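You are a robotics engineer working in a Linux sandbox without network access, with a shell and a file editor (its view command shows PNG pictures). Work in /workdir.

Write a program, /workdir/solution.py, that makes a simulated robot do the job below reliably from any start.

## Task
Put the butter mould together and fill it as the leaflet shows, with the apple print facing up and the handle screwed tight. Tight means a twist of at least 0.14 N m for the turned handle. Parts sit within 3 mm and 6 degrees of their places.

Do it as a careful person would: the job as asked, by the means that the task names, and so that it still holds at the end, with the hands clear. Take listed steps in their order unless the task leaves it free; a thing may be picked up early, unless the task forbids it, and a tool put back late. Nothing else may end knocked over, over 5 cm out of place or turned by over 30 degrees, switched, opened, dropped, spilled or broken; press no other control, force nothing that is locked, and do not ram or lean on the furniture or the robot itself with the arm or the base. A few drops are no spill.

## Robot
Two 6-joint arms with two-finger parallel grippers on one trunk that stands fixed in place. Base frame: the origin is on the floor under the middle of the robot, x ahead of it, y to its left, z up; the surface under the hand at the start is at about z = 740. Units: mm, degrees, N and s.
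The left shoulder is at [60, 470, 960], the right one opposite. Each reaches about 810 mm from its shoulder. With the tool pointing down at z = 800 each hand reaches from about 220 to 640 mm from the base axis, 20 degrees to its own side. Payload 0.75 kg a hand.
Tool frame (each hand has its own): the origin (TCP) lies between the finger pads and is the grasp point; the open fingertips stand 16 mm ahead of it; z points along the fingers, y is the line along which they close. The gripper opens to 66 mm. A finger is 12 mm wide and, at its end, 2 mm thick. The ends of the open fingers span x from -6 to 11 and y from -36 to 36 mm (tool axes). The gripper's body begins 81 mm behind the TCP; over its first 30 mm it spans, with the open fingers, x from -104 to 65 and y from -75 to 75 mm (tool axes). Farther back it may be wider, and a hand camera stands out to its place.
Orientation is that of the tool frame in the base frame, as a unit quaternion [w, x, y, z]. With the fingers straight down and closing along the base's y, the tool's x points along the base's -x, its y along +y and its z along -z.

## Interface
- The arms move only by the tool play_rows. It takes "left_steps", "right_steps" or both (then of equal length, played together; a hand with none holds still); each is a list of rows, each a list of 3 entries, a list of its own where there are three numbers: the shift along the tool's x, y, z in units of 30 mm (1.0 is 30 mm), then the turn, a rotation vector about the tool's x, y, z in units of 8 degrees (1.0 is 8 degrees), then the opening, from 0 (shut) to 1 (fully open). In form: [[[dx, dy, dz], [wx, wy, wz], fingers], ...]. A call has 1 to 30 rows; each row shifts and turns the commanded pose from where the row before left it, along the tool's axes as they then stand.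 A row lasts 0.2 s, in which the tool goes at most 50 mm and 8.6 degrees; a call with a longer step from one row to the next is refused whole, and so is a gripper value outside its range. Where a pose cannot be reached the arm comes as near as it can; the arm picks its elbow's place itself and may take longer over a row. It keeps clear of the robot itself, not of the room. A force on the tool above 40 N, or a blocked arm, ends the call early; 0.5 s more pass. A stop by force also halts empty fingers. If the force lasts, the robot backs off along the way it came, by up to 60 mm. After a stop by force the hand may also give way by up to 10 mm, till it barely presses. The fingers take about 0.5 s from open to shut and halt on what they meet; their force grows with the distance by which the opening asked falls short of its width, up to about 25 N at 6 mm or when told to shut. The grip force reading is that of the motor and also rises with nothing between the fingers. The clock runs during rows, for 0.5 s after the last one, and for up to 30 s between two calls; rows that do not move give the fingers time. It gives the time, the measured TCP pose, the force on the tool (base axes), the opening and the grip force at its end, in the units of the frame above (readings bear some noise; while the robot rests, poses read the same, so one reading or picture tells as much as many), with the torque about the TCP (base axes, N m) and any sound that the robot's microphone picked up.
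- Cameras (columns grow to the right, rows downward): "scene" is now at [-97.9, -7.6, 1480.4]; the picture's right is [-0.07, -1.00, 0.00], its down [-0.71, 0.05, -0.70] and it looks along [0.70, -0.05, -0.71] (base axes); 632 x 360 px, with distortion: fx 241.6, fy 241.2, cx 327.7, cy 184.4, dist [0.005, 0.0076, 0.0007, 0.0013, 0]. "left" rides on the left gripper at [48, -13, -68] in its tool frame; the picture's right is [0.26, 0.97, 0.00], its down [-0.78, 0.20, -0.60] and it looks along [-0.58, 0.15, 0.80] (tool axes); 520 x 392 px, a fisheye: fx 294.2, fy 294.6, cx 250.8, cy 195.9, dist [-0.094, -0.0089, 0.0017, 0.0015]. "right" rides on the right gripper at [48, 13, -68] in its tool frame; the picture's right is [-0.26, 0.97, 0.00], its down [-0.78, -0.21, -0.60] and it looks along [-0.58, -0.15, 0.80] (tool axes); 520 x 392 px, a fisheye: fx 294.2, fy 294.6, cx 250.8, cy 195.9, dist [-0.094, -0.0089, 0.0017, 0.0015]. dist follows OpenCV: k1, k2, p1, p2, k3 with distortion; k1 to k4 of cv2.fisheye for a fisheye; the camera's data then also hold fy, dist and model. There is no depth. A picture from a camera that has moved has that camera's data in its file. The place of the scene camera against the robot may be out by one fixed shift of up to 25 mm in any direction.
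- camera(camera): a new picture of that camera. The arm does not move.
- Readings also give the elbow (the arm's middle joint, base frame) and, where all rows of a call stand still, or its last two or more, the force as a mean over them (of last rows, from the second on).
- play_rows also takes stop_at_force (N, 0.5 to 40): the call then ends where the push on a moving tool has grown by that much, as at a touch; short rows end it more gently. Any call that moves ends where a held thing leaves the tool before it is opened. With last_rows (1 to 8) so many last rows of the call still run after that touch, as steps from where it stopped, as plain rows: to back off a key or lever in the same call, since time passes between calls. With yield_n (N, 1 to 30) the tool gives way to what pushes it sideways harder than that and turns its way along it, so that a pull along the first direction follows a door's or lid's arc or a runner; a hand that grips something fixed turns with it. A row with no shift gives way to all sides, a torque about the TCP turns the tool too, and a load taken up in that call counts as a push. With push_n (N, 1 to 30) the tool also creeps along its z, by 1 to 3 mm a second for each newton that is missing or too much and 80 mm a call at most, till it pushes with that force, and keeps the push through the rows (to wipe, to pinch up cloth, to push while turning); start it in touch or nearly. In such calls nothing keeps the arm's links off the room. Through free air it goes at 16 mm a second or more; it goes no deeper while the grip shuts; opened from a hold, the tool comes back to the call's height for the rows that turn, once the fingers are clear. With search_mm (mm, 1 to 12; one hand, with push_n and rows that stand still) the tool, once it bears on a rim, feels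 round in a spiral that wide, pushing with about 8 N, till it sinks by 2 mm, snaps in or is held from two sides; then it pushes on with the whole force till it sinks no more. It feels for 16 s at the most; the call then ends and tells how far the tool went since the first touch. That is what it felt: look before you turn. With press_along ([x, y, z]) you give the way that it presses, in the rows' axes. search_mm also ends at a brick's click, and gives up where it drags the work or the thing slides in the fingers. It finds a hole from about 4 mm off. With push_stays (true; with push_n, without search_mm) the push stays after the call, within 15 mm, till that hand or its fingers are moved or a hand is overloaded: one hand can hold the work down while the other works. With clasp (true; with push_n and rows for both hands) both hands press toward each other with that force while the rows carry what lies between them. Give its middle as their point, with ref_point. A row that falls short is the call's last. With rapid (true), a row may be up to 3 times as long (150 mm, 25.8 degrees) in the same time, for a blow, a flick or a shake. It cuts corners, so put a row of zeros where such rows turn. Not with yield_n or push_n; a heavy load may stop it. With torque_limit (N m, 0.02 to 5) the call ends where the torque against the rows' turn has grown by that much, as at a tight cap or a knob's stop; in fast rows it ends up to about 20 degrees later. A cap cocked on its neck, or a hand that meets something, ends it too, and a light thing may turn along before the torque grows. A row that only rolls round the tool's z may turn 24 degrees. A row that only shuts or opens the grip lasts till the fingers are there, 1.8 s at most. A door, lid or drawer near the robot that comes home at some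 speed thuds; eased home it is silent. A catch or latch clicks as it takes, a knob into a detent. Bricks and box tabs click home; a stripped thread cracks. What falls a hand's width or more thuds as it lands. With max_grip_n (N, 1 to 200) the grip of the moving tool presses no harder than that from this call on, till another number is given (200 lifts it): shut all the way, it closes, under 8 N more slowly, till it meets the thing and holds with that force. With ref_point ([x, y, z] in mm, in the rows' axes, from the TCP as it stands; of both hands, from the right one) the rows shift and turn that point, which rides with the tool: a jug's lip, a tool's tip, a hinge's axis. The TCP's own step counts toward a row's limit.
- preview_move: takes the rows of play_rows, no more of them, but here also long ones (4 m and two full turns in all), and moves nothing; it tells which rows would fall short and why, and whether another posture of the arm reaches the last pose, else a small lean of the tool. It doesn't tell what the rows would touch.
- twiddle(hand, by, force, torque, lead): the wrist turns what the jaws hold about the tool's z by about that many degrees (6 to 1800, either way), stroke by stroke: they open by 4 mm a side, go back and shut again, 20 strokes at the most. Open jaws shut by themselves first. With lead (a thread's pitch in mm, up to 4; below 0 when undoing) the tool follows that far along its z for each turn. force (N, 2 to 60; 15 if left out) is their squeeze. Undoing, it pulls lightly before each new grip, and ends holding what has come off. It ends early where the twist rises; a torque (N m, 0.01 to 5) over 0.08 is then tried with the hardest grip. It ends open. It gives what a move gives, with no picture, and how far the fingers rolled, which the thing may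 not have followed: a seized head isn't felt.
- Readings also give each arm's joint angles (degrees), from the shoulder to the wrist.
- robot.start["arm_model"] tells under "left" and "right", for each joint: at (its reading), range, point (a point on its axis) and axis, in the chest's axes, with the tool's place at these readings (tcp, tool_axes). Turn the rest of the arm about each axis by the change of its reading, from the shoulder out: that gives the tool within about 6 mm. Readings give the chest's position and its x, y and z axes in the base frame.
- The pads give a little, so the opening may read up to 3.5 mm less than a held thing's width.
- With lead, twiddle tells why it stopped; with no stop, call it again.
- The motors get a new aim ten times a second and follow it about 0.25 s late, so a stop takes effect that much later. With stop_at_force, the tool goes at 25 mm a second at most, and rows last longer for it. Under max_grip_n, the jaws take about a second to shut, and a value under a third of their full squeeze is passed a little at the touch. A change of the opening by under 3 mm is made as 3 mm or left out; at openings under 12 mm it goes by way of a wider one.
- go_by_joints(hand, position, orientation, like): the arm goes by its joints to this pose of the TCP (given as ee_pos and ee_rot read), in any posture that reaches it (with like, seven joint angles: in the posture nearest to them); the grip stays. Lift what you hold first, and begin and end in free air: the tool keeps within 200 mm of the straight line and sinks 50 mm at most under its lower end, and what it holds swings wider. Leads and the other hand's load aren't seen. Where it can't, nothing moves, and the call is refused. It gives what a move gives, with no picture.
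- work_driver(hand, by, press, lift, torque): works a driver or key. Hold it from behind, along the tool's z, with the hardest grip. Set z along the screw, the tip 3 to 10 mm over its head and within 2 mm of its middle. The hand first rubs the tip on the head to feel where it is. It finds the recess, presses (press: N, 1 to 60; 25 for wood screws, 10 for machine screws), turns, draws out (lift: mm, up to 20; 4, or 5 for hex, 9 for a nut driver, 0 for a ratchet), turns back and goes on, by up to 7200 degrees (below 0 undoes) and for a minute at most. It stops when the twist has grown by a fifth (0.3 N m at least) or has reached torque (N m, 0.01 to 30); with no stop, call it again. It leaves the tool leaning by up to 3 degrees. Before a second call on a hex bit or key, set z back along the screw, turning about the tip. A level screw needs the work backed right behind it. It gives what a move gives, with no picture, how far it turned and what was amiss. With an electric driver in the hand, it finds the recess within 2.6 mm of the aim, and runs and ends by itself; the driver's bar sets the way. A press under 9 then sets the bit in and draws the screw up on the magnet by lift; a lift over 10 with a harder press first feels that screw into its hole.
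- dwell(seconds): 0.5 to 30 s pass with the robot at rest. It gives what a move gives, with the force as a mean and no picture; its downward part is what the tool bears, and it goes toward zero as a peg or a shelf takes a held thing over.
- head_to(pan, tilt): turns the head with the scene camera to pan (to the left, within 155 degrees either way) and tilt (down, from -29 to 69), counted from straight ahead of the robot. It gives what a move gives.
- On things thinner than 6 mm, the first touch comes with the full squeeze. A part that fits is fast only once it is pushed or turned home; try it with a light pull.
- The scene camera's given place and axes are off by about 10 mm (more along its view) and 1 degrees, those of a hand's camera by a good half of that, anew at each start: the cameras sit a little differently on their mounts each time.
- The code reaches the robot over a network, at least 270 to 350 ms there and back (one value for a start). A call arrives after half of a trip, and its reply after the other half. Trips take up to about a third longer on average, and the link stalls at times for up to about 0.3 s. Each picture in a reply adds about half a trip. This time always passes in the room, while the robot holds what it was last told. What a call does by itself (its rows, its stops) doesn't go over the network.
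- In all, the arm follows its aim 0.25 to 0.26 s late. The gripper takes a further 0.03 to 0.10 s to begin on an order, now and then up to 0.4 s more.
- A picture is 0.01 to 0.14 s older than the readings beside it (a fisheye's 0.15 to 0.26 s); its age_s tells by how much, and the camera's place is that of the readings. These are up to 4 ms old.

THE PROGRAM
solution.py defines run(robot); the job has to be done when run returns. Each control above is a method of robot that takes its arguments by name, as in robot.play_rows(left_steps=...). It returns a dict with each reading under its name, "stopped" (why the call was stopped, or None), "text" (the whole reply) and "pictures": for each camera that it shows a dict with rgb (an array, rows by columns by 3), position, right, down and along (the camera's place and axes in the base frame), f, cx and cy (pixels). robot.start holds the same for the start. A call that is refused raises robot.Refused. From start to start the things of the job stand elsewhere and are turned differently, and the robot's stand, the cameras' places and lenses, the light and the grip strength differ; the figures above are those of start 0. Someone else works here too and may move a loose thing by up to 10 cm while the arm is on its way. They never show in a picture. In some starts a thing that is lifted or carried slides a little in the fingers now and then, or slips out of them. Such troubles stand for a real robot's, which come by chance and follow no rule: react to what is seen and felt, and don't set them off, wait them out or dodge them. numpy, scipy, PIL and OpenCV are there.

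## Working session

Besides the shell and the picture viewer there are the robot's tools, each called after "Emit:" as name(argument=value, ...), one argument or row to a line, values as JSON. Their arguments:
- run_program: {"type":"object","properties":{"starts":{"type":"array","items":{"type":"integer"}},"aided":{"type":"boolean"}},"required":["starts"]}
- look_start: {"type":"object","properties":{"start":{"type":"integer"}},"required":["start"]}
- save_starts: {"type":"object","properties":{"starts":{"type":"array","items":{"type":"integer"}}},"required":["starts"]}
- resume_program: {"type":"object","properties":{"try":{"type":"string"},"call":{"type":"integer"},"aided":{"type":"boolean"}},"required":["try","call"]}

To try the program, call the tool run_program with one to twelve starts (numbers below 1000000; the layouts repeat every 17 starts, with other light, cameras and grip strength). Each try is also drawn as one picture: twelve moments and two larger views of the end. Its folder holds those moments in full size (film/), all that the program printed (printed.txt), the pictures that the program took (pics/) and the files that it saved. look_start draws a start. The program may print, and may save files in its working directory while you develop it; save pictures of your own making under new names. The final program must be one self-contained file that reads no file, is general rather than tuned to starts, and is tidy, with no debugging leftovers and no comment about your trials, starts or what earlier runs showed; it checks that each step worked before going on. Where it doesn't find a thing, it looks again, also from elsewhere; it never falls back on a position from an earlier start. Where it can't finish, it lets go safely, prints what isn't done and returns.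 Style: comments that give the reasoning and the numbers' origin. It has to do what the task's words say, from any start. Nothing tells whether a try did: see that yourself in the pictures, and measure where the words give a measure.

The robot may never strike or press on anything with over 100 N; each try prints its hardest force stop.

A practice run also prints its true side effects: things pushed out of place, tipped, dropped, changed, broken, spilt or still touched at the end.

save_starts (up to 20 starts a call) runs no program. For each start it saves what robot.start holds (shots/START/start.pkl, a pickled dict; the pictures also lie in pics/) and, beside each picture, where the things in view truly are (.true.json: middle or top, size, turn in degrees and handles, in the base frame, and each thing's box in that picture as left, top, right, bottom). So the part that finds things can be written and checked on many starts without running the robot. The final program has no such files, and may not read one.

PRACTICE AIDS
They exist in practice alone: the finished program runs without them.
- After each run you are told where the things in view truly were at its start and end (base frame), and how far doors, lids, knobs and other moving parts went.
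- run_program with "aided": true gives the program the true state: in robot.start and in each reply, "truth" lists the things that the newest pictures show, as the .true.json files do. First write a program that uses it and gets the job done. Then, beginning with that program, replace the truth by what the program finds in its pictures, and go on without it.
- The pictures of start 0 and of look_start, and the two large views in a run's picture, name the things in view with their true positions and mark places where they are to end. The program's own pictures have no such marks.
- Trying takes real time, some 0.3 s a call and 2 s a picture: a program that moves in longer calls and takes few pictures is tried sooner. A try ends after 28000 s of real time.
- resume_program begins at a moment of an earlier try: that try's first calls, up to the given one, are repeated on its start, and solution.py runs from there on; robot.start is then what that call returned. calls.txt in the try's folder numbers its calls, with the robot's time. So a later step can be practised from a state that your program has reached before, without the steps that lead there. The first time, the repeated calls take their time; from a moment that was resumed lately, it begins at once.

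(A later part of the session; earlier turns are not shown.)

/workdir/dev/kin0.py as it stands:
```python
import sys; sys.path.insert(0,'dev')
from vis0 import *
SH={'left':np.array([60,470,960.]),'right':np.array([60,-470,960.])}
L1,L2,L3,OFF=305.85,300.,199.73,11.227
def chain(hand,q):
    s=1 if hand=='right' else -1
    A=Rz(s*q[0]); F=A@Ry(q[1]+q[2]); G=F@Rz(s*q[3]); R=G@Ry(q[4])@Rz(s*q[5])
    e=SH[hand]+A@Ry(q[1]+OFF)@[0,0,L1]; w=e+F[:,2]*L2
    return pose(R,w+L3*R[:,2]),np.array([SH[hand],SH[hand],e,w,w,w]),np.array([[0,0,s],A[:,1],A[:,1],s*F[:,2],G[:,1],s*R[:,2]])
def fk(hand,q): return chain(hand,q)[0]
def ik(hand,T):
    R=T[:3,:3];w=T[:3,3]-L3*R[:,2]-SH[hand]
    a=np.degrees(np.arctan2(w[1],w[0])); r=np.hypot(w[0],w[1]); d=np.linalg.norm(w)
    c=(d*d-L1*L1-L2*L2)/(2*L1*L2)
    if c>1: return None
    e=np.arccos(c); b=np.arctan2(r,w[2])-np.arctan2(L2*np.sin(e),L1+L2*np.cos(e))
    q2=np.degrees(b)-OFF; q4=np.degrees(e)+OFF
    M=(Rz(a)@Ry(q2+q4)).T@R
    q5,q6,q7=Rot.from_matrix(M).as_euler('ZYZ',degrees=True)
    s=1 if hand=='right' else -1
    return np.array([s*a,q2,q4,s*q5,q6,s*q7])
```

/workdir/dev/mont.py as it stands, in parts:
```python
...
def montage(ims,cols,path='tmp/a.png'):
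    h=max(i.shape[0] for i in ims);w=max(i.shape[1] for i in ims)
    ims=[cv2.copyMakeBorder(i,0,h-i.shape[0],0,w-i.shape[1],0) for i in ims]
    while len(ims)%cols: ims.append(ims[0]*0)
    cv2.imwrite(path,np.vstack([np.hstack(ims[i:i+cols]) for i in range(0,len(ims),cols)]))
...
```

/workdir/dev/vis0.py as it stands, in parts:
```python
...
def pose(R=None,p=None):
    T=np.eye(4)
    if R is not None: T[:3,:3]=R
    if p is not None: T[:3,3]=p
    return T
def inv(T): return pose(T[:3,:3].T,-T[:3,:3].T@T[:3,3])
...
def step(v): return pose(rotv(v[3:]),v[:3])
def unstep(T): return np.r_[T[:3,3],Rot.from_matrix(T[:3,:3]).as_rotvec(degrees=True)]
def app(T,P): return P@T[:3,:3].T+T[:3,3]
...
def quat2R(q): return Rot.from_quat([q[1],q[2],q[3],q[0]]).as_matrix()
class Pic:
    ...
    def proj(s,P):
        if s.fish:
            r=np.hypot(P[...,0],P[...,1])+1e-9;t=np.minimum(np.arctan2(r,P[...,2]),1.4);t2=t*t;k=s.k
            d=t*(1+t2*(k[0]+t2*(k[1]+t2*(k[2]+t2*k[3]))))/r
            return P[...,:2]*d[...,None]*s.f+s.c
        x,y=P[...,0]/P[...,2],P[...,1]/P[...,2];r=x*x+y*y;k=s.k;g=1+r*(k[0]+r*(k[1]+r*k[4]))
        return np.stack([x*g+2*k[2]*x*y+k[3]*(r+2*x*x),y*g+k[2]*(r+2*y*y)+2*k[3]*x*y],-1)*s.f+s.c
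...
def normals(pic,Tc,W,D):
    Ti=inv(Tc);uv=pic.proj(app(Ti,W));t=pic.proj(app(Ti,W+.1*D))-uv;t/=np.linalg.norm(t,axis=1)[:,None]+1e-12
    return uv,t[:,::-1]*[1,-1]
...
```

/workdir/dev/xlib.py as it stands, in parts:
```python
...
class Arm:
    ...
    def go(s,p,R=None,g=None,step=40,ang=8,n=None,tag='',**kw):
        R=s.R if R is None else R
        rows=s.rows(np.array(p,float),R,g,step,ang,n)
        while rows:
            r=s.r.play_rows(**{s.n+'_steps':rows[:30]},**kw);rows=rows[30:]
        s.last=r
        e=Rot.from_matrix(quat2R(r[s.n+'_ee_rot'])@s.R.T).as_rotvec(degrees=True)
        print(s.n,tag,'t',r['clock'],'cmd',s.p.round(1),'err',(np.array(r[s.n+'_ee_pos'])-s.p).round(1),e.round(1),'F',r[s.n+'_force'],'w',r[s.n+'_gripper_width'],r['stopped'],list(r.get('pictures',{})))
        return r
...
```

View /workdir/tmp/a.png

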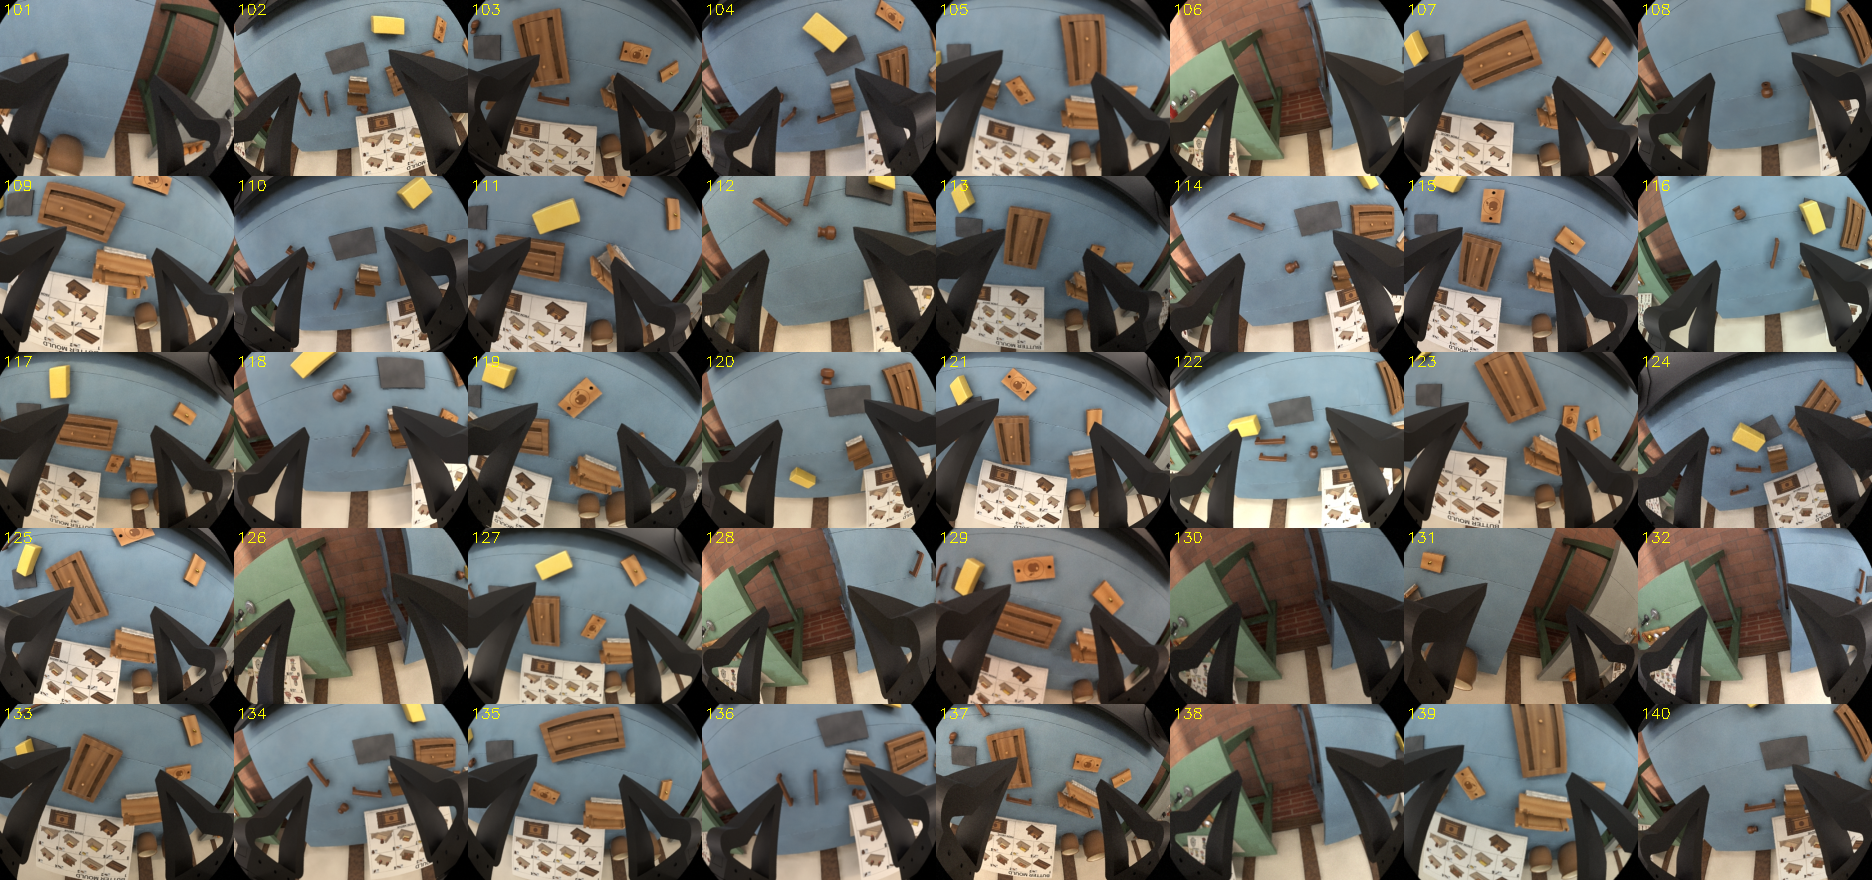

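```bash
cd /workdir; cat > dev/fing.py <<'EOF'
import sys; sys.path.insert(0,'dev')
from vis0 import *; from mont import montage
from scipy.optimize import least_squares
np.set_printoptions(suppress=True,linewidth=150,precision=2)
D=[];M0={'left':[],'right':[]}
for s in list(range(17))+list(range(101,141)):
    d=pickle.load(open(f'shots/{s}/start.pkl','rb'))
    for h in M0:
        p=Pic(d['pictures'][h]);M0[h].append(unstep(inv(pose(quat2R(d[h+'_ee_rot']),d[h+'_ee_pos']))@p.T));D.append((s,h,d[h+'_gripper_width'],p))
for h in M0: print(h,np.mean(M0[h],0).round(3).tolist(),np.std(M0[h],0)); M0[h]=step(np.mean(M0[h],0))
for r in pickle.load(open('runs/006_start13/log.pkl','rb'))[:14]:
    h=list(r['pictures'])[0];D.append((13,h,r['state'][h+'_gripper_width'],Pic(r['pictures'][h])))
g=np.array([-6,0,16, -6,0, 6,0,16, 6,2,16, 17,20, 20,0.])
def lines(g,w,eye):
    P=[];Dd=[];I=[];t=(np.arange(16)+1.5)/17
    for s in(1,-1):
        f=lambda x,y,z:np.array([x,s*(w/2+y),z])
        a,b,c=f(*g[0:3]),f(*g[5:8]),f(*g[8:11]);mid=f(2,5,-5)
        vis=s*eye[1]<w/2-2
        segs=[(a,f(g[3],g[4],-30),t,vis and w>12),(a,b,np.array([.3,.5,.7]),vis and w>4),(c,f(g[11],g[12],-15),t,True),(b,f(g[13],g[14],-15),t,s*eye[1]>w/2+2 and w>4)]
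        for p,q,tt,ok in segs:
            P.append(p+np.outer(tt,q-p));Dd.append(np.tile((q-p)/np.linalg.norm(q-p),(len(tt),1)));I.append(np.c_[np.tile(mid,(len(tt),1)),np.full(len(tt),ok)])
    return np.vstack(P),np.vstack(Dd),np.vstack(I)
def meas(pic,Tc,w,L):
    P,Dd,I=lines(g,w,Tc[:3,3]);uv,n=normals(pic,Tc,P,Dd);n*=np.sign(((uv-pic.proj(app(inv(Tc),I[:,:3])))*n).sum(1))[:,None]
    k=np.arange(-L-2,L+2.01,.5);G=(uv[:,None]+k[None,:,None]*n[:,None]).astype(np.float32)
    V=cv2.remap(cv2.GaussianBlur(pic.rgb.max(2).astype(np.float32),(0,0),.6),G[...,0],G[...,1],cv2.INTER_LINEAR)
    S=(V[:,6:-2]-V[:,2:-6]);W=S/(V[:,6:-2]+V[:,2:-6]+20)*(V[:,:-8]<85)
    return P,uv,n,k[4:-4],S,W*I[:,3:]
def jac(pic,Tc,P,uv,n): return np.stack([((pic.proj(app(inv(Tc@step(e*.01)),P))-uv)*n).sum(1)/.01 for e in np.eye(6)],1)
X={};rng=np.random.default_rng(0);sg=np.array([3.5,3.5,3.5,.35,.35,.35])
def coarse():
  for s,h,w,pic in D:
    if (s,h) in X and w<60: continue
    Tc=M0[h]
    for L in(40,15):
        P,uv,n,k,S,W=meas(pic,Tc,w,L);J=jac(pic,Tc,P,uv,n)
        W=cv2.GaussianBlur(np.clip(W,0,.3).astype(np.float32),(0,0),L/8,sigmaY=.01)
        x=rng.normal(size=(3000,6))*sg*L/40
        for it in range(4):
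            v=W[np.arange(len(P)),np.clip(((x@J.T+L)*2).astype(int),0,len(k)-1)].sum(1);E=x[np.argsort(-v)[:30]];x=E[rng.integers(30,size=500)]+rng.normal(size=(500,6))*E.std(0)*.5
        Tc=Tc@step(E.mean(0))
    X[s,h]=Tc
g0=g.copy()
for rnd in range(2):
  coarse();keys=list(X)
  for sig in(6,4,3,2,1.5,1,1):
    N=len(g)+6*len(keys);H=np.zeros((N,N));b=np.zeros(N);rs=[]
    for s,h,w,pic in D:
        Tc=X[s,h];P,uv,n,k,S,W=meas(pic,Tc,w,int(3*sig));pk=np.zeros(S.shape,bool);pk[:,1:-1]=(S[:,1:-1]>=S[:,2:])&(S[:,1:-1]>S[:,:-2])
        sc=pk*np.clip(W,0,.3)*np.exp(-.5*(k/sig)**2);j=sc.argmax(1).clip(1,len(k)-2);r=np.arange(len(P))
        off=k[j]+.25*np.clip((S[r,j-1]-S[r,j+1])/(S[r,j-1]-2*S[r,j]+S[r,j+1]-1e-9),-1,1);wt=sc[r,j]*3/(1+(off/.6/sig)**2)
        Jg=np.stack([((pic.proj(app(inv(Tc),lines(g+e*.01,w,Tc[:3,3])[0]))-uv)*n).sum(1)/.01 for e in np.eye(len(g))],1)
        J=np.c_[Jg,jac(pic,Tc,P,uv,n)];c=np.r_[np.arange(len(g)),len(g)+6*keys.index((s,h))+np.arange(6)]
        H[np.ix_(c,c)]+=J.T@(J*wt[:,None]);b[c]+=J.T@(wt*off);rs+=list(off[wt>.2])
    for i,(s,h) in enumerate(keys):
        c=len(g)+6*i+np.arange(6);H[c,c]+=1/sg**2;b[c]+=unstep(inv(X[s,h])@M0[h])/sg**2
    c=np.arange(len(g));H[c,c]+=1/25;b[c]+=(g0-g)/25
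    x=np.linalg.solve(H,b);g=g+x[:len(g)]
    for i,k_ in enumerate(keys): X[k_]=X[k_]@step(x[len(g)+6*i:][:6])
  print(np.std(rs),len(rs)/len(D),g)
for h in M0:
    E=np.array([np.r_[X[k][:3,3]-M0[h][:3,3],unstep(inv(M0[h])@X[k])[3:]] for k in X if k[1]==h]);print(h,E.mean(0),E.std(0),unstep(inv(M0[h])@X[13,h]))
ims=[]
for s,h,w,pic in [D[i] for i in(0,31,50,116,118,125)]:
    im=cv2.resize(np.clip(pic.rgb[:,:,::-1]*1.4,0,255).astype(np.uint8),None,fx=2,fy=2,interpolation=cv2.INTER_CUBIC);P,_,I=lines(g,w,X[s,h][:3,3])
    for u in pic.proj(app(inv(X[s,h]),P[I[:,3]>0])): cv2.circle(im,tuple(np.round((u+.5)*32-8).astype(int)),20,(0,255,0),-1,cv2.LINE_AA,4)
    ims.append(cv2.rotate(im,cv2.ROTATE_180)[150:620,150:1000])
montage(ims,2)
EOF
time python dev/fing.py
```

```text
left [47.362, -12.531, -67.542, -31.157, -23.953, 72.406] [0.79 0.7  0.52 0.08 0.06 0.07]
right [47.593, 12.637, -68.495, -25.668, -33.379, 100.801] [0.54 0.52 0.2  0.07 0.07 0.06]
0.19994341543657723 62.9609375 [ -1.28  -0.17  16.04 -17.47   4.18   4.24  -0.05  16.22   8.35   1.89  16.43  14.77  15.11  22.63   2.87]
0.20028612540325194 63.0546875 [ -1.28  -0.17  15.97 -17.46   4.18   8.88  -0.04  16.2    8.33   1.92  16.43  14.74  15.17  22.51   4.99]
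left [-0.08  0.78 -0.36 -0.02  0.04  0.1 ] [4.39 3.72 5.2  0.17 0.16 0.29] [ 0.19  0.68 -5.81  0.33  0.53 -0.3 ]
right [0.09 0.4  0.33 0.01 0.   0.09] [4.95 3.08 4.85 0.18 0.15 0.35] [-1.84  1.19 -2.85  0.01 -0.08 -0.23]
real	0m23.108s
user	0m26.979s
sys	0m0.683s
```

View /workdir/tmp/a.png

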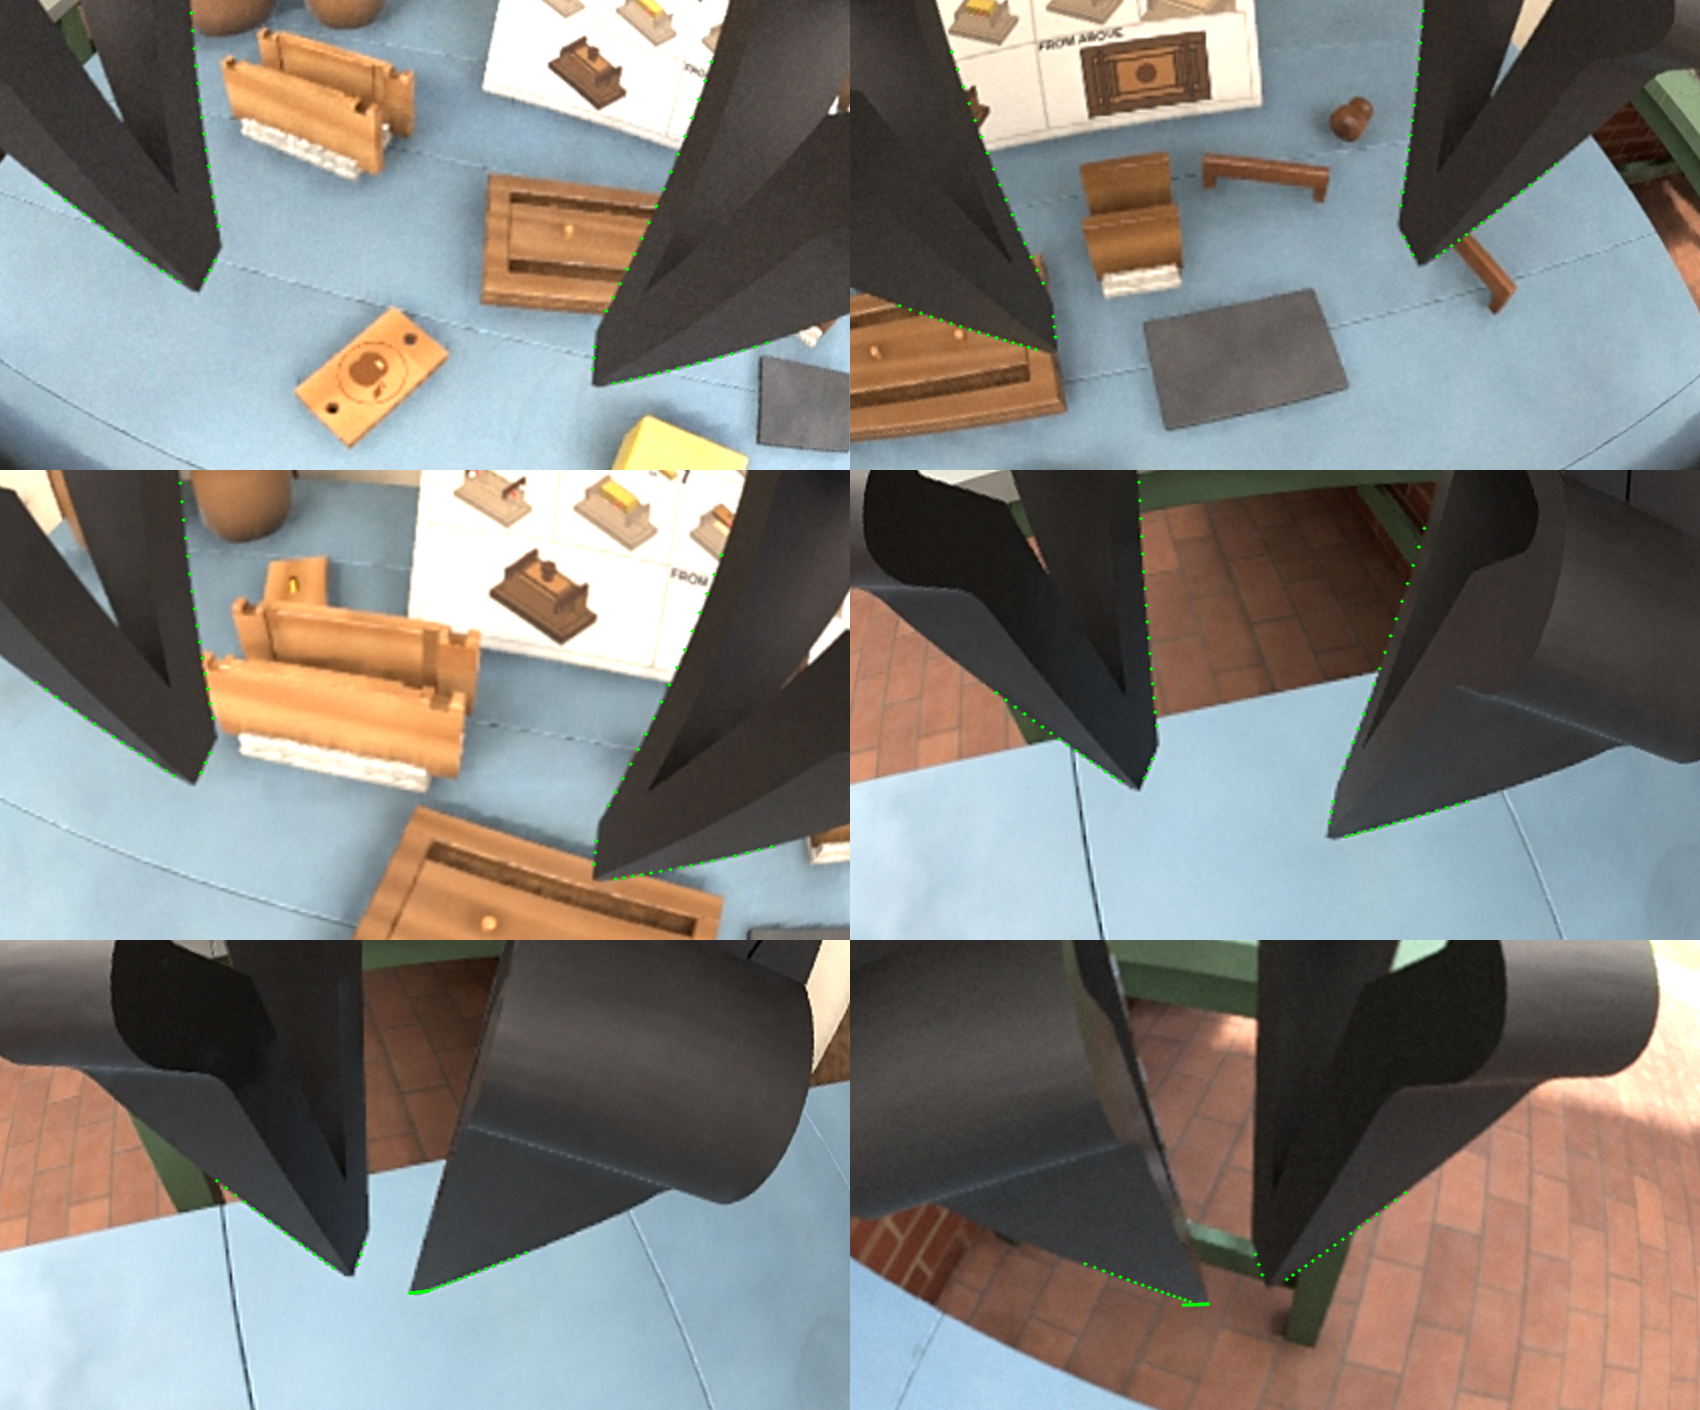

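```bash
cd /workdir; python - <<'EOF'
import sys; sys.path.insert(0,'dev')
from kin0 import *
np.set_printoptions(suppress=True,linewidth=170,precision=2)
for s in (0,1,2,3,4,7,13,102,119):
    d=pickle.load(open(f'shots/{s}/start.pkl','rb'))
    o=[]
    for h in('left','right'):
        p=Pic(d['pictures'][h]);m=d['arm_model'][h]
        o+=[unstep(inv(pose(quat2R(d[h+'_ee_rot']),d[h+'_ee_pos']))@p.T)[:3], unstep(inv(fk(h,np.delete(m['at'],2)))@p.T)]
    print(s,*o)
L=pickle.load(open('runs/006_start13/log.pkl','rb'))
for r in L[:14]:
    h=list(r['pictures'])[0];d=r['state'];print(h,d[h+'_gripper_width'],d[h+'_gripper_force'],d[h+'_ee_pos'],r['pictures'][h]['position'],unstep(inv(pose(quat2R(d[h+'_ee_rot']),d[h+'_ee_pos']))@Pic(r['pictures'][h]).T)[:3])
L=pickle.load(open('runs/005_start13/log.pkl','rb'))
for r in L[33:45]:
    h=list(r['pictures'])[0];d=r['state'];print(h,d[h+'_joint angles'],unstep(inv(pose(quat2R(d[h+'_ee_rot']),d[h+'_ee_pos']))@Pic(r['pictures'][h]).T))
EOF
```

```text
0 [ 48.09 -13.64 -67.61] [ 48.18 -13.67 -67.52 -31.2  -23.97  72.33] [ 46.77  13.03 -68.65] [ 46.72  12.95 -68.5  -25.73 -33.38 100.78]
1 [ 46.82 -13.77 -67.5 ] [ 46.69 -13.61 -67.48 -31.19 -24.02  72.37] [ 47.47  13.34 -68.74] [ 47.46  13.28 -68.68 -25.7  -33.46 100.81]
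2 [ 46.89 -11.97 -67.67] [ 46.77 -12.12 -67.65 -31.22 -24.07  72.39] [ 48.04  12.94 -68.63] [ 48.09  12.63 -68.39 -25.76 -33.46 100.83]
3 [ 47.5  -11.31 -67.46] [ 47.58 -11.3  -67.57 -31.22 -23.98  72.26] [ 47.94  12.13 -68.49] [ 48.26  12.19 -68.6  -25.76 -33.39 100.73]
4 [ 46.83 -12.17 -67.78] [ 46.84 -12.19 -67.74 -31.16 -24.03  72.53] [ 48.23  12.69 -68.51] [ 48.19  12.9  -68.34 -25.67 -33.44 100.96]
7 [ 47.62 -11.57 -67.55] [ 47.43 -11.63 -67.58 -31.3  -24.04  72.3 ] [ 48.04  12.1  -68.75] [ 48.08  11.98 -68.66 -25.83 -33.43 100.74]
13 [ 47.49 -11.74 -67.69] [ 47.33 -11.79 -67.68 -31.13 -23.97  72.41] [ 48.2   12.57 -68.27] [ 48.07  12.38 -68.28 -25.65 -33.38 100.85]
102 [ 48.27 -12.4  -67.82] [ 48.13 -12.46 -67.61 -31.22 -24.02  72.41] [ 47.56  12.11 -68.45] [ 47.58  11.98 -68.28 -25.75 -33.43 100.87]
119 [ 48.03 -13.17 -67.98] [ 48.19 -13.2  -67.73 -31.18 -24.07  72.46] [ 46.76  12.58 -68.81] [ 46.69  12.69 -68.64 -25.69 -33.48 100.91]
left 66.0 0.1 [330.9, 653.8, 871.8] [318.9 609.6 941.1] [ 46.67 -12.13 -67.64]
left 49.9 0.1 [331.0, 654.0, 871.7] [318.8 609.7 941. ] [ 46.74 -12.08 -67.7 ]
left 33.0 0.0 [331.0, 654.1, 871.6] [318.8 609.7 940.7] [ 46.52 -12.14 -67.7 ]
left 20.0 0.0 [331.1, 653.7, 871.7] [318.5 609.5 941. ] [ 46.81 -12.22 -67.64]
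left 9.9 0.1 [330.7, 654.1, 871.8] [318.6 609.7 940.9] [ 46.66 -12.26 -67.57]
left 0.0 25.8 [330.1, 654.5, 872.1] [318.2 609.7 941. ] [ 46.76 -12.4  -67.49]
left 65.8 0.0 [329.9, 654.7, 872.1] [317.9 609.9 941. ] [ 46.78 -12.44 -67.49]
right 66.0 0.0 [330.5, -655.0, 872.5] [ 317.3 -609.9  942.3] [ 47.41  11.77 -68.51]
right 49.9 0.1 [330.2, -655.7, 872.4] [ 316.6 -610.4  942.4] [ 47.82  11.78 -68.64]
right 33.0 0.1 [330.0, -656.0, 872.5] [ 316.5 -610.5  942.5] [ 47.88  11.84 -68.7 ]
right 20.0 0.0 [329.8, -656.1, 872.7] [ 316.6 -610.6  942.8] [ 47.88  11.91 -68.73]
right 9.9 0.0 [330.0, -655.8, 872.5] [ 316.6 -610.3  942.6] [ 47.81  11.99 -68.8 ]
right 0.0 25.6 [329.8, -656.0, 872.6] [ 316.4 -610.4  942.7] [ 47.83  11.92 -68.87]
right 65.8 0.1 [329.7, -655.8, 872.7] [ 316.4 -610.2  942.8] [ 47.8   11.93 -68.87]
left [35.2, 61.2, 0.0, 31.6, 1.6, 66.8, -151.0] [ 47.55 -13.4  -67.46 -31.16 -24.02  72.45]
left [34.0, 59.1, 0.0, 40.8, 1.9, 66.8, -108.1] [ 48.4  -13.3  -67.81 -31.16 -24.02  72.36]
left [35.5, 61.9, 0.0, 31.0, 0.7, 81.9, -60.7] [ 48.5  -12.47 -67.7  -30.87 -24.09  72.33]
left [42.6, 56.2, 0.0, 46.6, -0.3, 68.8, 36.5] [ 47.15 -11.55 -67.95 -31.11 -23.91  72.3 ]
left [43.9, 58.8, 0.0, 37.8, -1.1, 68.7, 83.2] [ 46.95 -12.26 -67.53 -31.19 -23.93  72.42]
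left [42.3, 62.8, 0.0, 29.4, -0.8, 68.3, 126.0] [ 46.62 -12.4  -67.7  -31.14 -24.    72.43]
left [48.9, 39.6, 0.0, 79.4, 0.2, 60.3, -126.1] [ 47.73 -13.78 -66.11 -31.2  -24.24  72.33]
left [49.1, 37.2, 0.0, 87.2, 0.1, 56.4, -81.3] [ 48.66 -13.23 -67.55 -31.07 -24.07  72.43]
left [51.4, 34.5, 0.0, 92.0, -0.1, 54.3, -34.1] [ 48.8  -12.42 -67.49 -30.97 -24.07  72.3 ]
left [56.2, 36.2, 0.0, 86.3, 0.0, 57.2, 60.8] [ 47.16 -11.93 -67.64 -31.16 -23.91  72.42]
left [56.0, 40.9, 0.0, 77.6, 0.0, 61.3, 105.3] [ 46.55 -12.27 -67.65 -31.21 -23.79  72.44]
left [53.9, 43.7, 0.0, 72.4, -0.1, 63.7, 148.4] [ 46.47 -13.42 -67.27 -31.29 -23.84  72.39]
```

```bash
cd /workdir; ls; ls dev runs; cat dev/xlib.py; cat dev/kin0.py
```

```text
dev
pics
runs
shots
solution.py
start0
tmp
dev:
ba.py
f1.py
fing.py
k1.py
k2.py
kin0.py
models0.py
mont.py
rect.py
vis0.py
xlib.py

runs:
002_start1
003_start0
004_start0
005_start13
006_start13
import numpy as np, pickle, cv2
from scipy.spatial.transform import Rotation as Rot
def quat2R(q): return Rot.from_quat([q[1],q[2],q[3],q[0]]).as_matrix()
def Rz(d): return Rot.from_euler('z',d,degrees=True).as_matrix()
def Ry(d): return Rot.from_euler('y',d,degrees=True).as_matrix()
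def Rx(d): return Rot.from_euler('x',d,degrees=True).as_matrix()
DOWN=np.diag([-1.,1,-1])
LOG=[]
class Arm:
    def __init__(s,robot,name):
        s.r=robot;s.n=name;st=robot.start
        s.p=np.array(st[name+'_ee_pos']);s.R=quat2R(st[name+'_ee_rot']);s.g=1.0;s.last=st
    def rows(s,p,R,g=None,step=40,ang=8,n=None):
        g=s.g if g is None else g
        rv=Rot.from_matrix(s.R.T@R).as_rotvec(degrees=True)
        n=n or int(max(1,np.ceil(np.linalg.norm(p-s.p)/step),np.ceil(np.linalg.norm(rv)/ang)))
        out=[];Rc=s.R.copy();d=(np.array(p)-s.p)/n
        for i in range(n):
            out.append([(Rc.T@d/30).tolist(),(rv/n/8).tolist(),g])
            Rc=Rc@Rot.from_rotvec(rv/n,degrees=True).as_matrix()
        s.p=np.array(p,float);s.R=R;s.g=g
        return out
    def go(s,p,R=None,g=None,step=40,ang=8,n=None,tag='',**kw):
        R=s.R if R is None else R
        rows=s.rows(np.array(p,float),R,g,step,ang,n)
        while rows:
            r=s.r.play_rows(**{s.n+'_steps':rows[:30]},**kw);rows=rows[30:]
        s.last=r
        e=Rot.from_matrix(quat2R(r[s.n+'_ee_rot'])@s.R.T).as_rotvec(degrees=True)
        print(s.n,tag,'t',r['clock'],'cmd',s.p.round(1),'err',(np.array(r[s.n+'_ee_pos'])-s.p).round(1),e.round(1),'F',r[s.n+'_force'],'w',r[s.n+'_gripper_width'],r['stopped'],list(r.get('pictures',{})))
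        return r
    def snap(s,tag='',cam=None):
        r=s.r.camera(camera=cam or s.n); r=dict(r); r['tag']=tag; LOG.append(r); return r
def dump():
    pickle.dump(LOG,open('log.pkl','wb'))
SH={'left':np.array([60,470,960.]),'right':np.array([60,-470,960.])}
def ik(hand,p,R,flip=False):
    w=np.array(p)-199.73*R[:,2]-SH[hand]
    a=np.degrees(np.arctan2(w[1],w[0])); r=np.hypot(w[0],w[1]); d=np.linalg.norm(w)
    L1,L2=305.85,300.
    c=(d*d-L1*L1-L2*L2)/(2*L1*L2)
    if c>1: return None
    e=np.arccos(c); b=np.arctan2(r,w[2])-np.arctan2(L2*np.sin(e),L1+L2*np.cos(e))
    q2=np.degrees(b)-11.227; q4=np.degrees(e)+11.227
    F=Rz(a)@Ry(q2+q4); M=F.T@R
    q5,q6,q7=Rot.from_matrix(M).as_euler('ZYZ',degrees=True)
    if flip: q5,q6,q7=(q5+360)%360-180,-q6,(q7+360)%360-180
    s=1 if hand=='right' else -1
    return np.array([s*a,q2,0,q4,s*q5,q6,s*q7])
CAMT={'left':np.array([48,-13,-68.]),'right':np.array([48,13,-68.])}
def tool(az,tilt,roll):
    "tool z leaning by tilt toward azimuth az; roll about it (0: camera behind)"
    return Rz(az)@Ry(-tilt)@DOWN@Rz(roll)
def sync(A):
    r=A.last; A.p=np.array(r[A.n+'_ee_pos']);A.R=quat2R(r[A.n+'_ee_rot'])
def fk(hand,q):
    s=1 if hand=='right' else -1
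    A=Rz(s*q[0]); F=A@Ry(q[1]+q[3])
    e=SH[hand]+A@Ry(q[1]+11.227)@[0,0,305.85]; w=e+F@[0,0,300.]
    R=F@Rz(s*q[4])@Ry(q[5])@Rz(s*q[6])
    return w+199.73*R[:,2],R
LO=np.array([-175,-104,0,2,-175,-105,-175]);HI=np.array([175,70,0,178,175,126,175])
def okq(q): return q is not None and (q>=LO+3*(HI>0)).all() and (q<=HI-3*(HI>0)).all() and q[3]>28 and q[5]>15
def jgo(A,p,R,g=None,tag='',vmax=30,**kw):
    q0=ik(A.n,A.p,A.R);q1=ik(A.n,p,R)
    ts=np.linspace(0,1,101);P=[fk(A.n,q0+(q1-q0)*t) for t in ts]
    d=[max(np.linalg.norm(P[i+1][0]-P[i][0])/vmax,Rot.from_matrix(P[i][1].T@P[i+1][1]).magnitude()*57.3/7.5,np.abs(q1-q0)[[0,1,3]].max()/100/4) for i in range(100)]
    c=np.r_[0,np.cumsum(d)];n=int(np.ceil(c[-1]))+2
    w=np.minimum(np.minimum(np.arange(1,n+1),np.arange(n,0,-1))/2.,1);u=np.interp(np.cumsum(w)/w.sum()*c[-1],c,ts)
    rows=[]
    for t in u: rows+=A.rows(*fk(A.n,q0+(q1-q0)*t),g,n=1)
    while rows:
        r=A.r.play_rows(**{A.n+'_steps':rows[:30]},**kw);rows=rows[30:]
        if r['stopped']: print(r['stopped']); A.last=r; sync(A); return r
    A.last=r
    e=Rot.from_matrix(quat2R(r[A.n+'_ee_rot'])@A.R.T).as_rotvec(degrees=True)
    print(A.n,tag,'t',r['clock'],'cmd',A.p.round(0),'err',(np.array(r[A.n+'_ee_pos'])-A.p).round(1),e.round(1),'F',r[A.n+'_force'],r[A.n+'_gripper_width'])
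    return r
def viewpose(hand,target,az,dist,pitch=None):
    "camera looks at target, from behind along azimuth az"
    v=np.array(target)-SH[hand]; a=np.degrees(np.arctan2(v[1],v[0]))
    for t in range(0,60,5):
        R=Rz(a)@Ry(-t)@Rz(-a)@tool(az,-(pitch or 0),0)
        look=-CAMT[hand]/np.linalg.norm(CAMT[hand])
        p=np.array(target)-R@look*(dist-84)+R@[0,0,-12]
        if okq(ik(hand,p,R)): return p,R
import sys; sys.path.insert(0,'dev')
from vis0 import *
SH={'left':np.array([60,470,960.]),'right':np.array([60,-470,960.])}
L1,L2,L3,OFF=305.85,300.,199.73,11.227
def chain(hand,q):
    s=1 if hand=='right' else -1
    A=Rz(s*q[0]); F=A@Ry(q[1]+q[2]); G=F@Rz(s*q[3]); R=G@Ry(q[4])@Rz(s*q[5])
    e=SH[hand]+A@Ry(q[1]+OFF)@[0,0,L1]; w=e+F[:,2]*L2
    return pose(R,w+L3*R[:,2]),np.array([SH[hand],SH[hand],e,w,w,w]),np.array([[0,0,s],A[:,1],A[:,1],s*F[:,2],G[:,1],s*R[:,2]])
def fk(hand,q): return chain(hand,q)[0]
def ik(hand,T):
    R=T[:3,:3];w=T[:3,3]-L3*R[:,2]-SH[hand]
    a=np.degrees(np.arctan2(w[1],w[0])); r=np.hypot(w[0],w[1]); d=np.linalg.norm(w)
    c=(d*d-L1*L1-L2*L2)/(2*L1*L2)
    if c>1: return None
    e=np.arccos(c); b=np.arctan2(r,w[2])-np.arctan2(L2*np.sin(e),L1+L2*np.cos(e))
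    q2=np.degrees(b)-OFF; q4=np.degrees(e)+OFF
    M=(Rz(a)@Ry(q2+q4)).T@R
    q5,q6,q7=Rot.from_matrix(M).as_euler('ZYZ',degrees=True)
    s=1 if hand=='right' else -1
    return np.array([s*a,q2,q4,s*q5,q6,s*q7])
```

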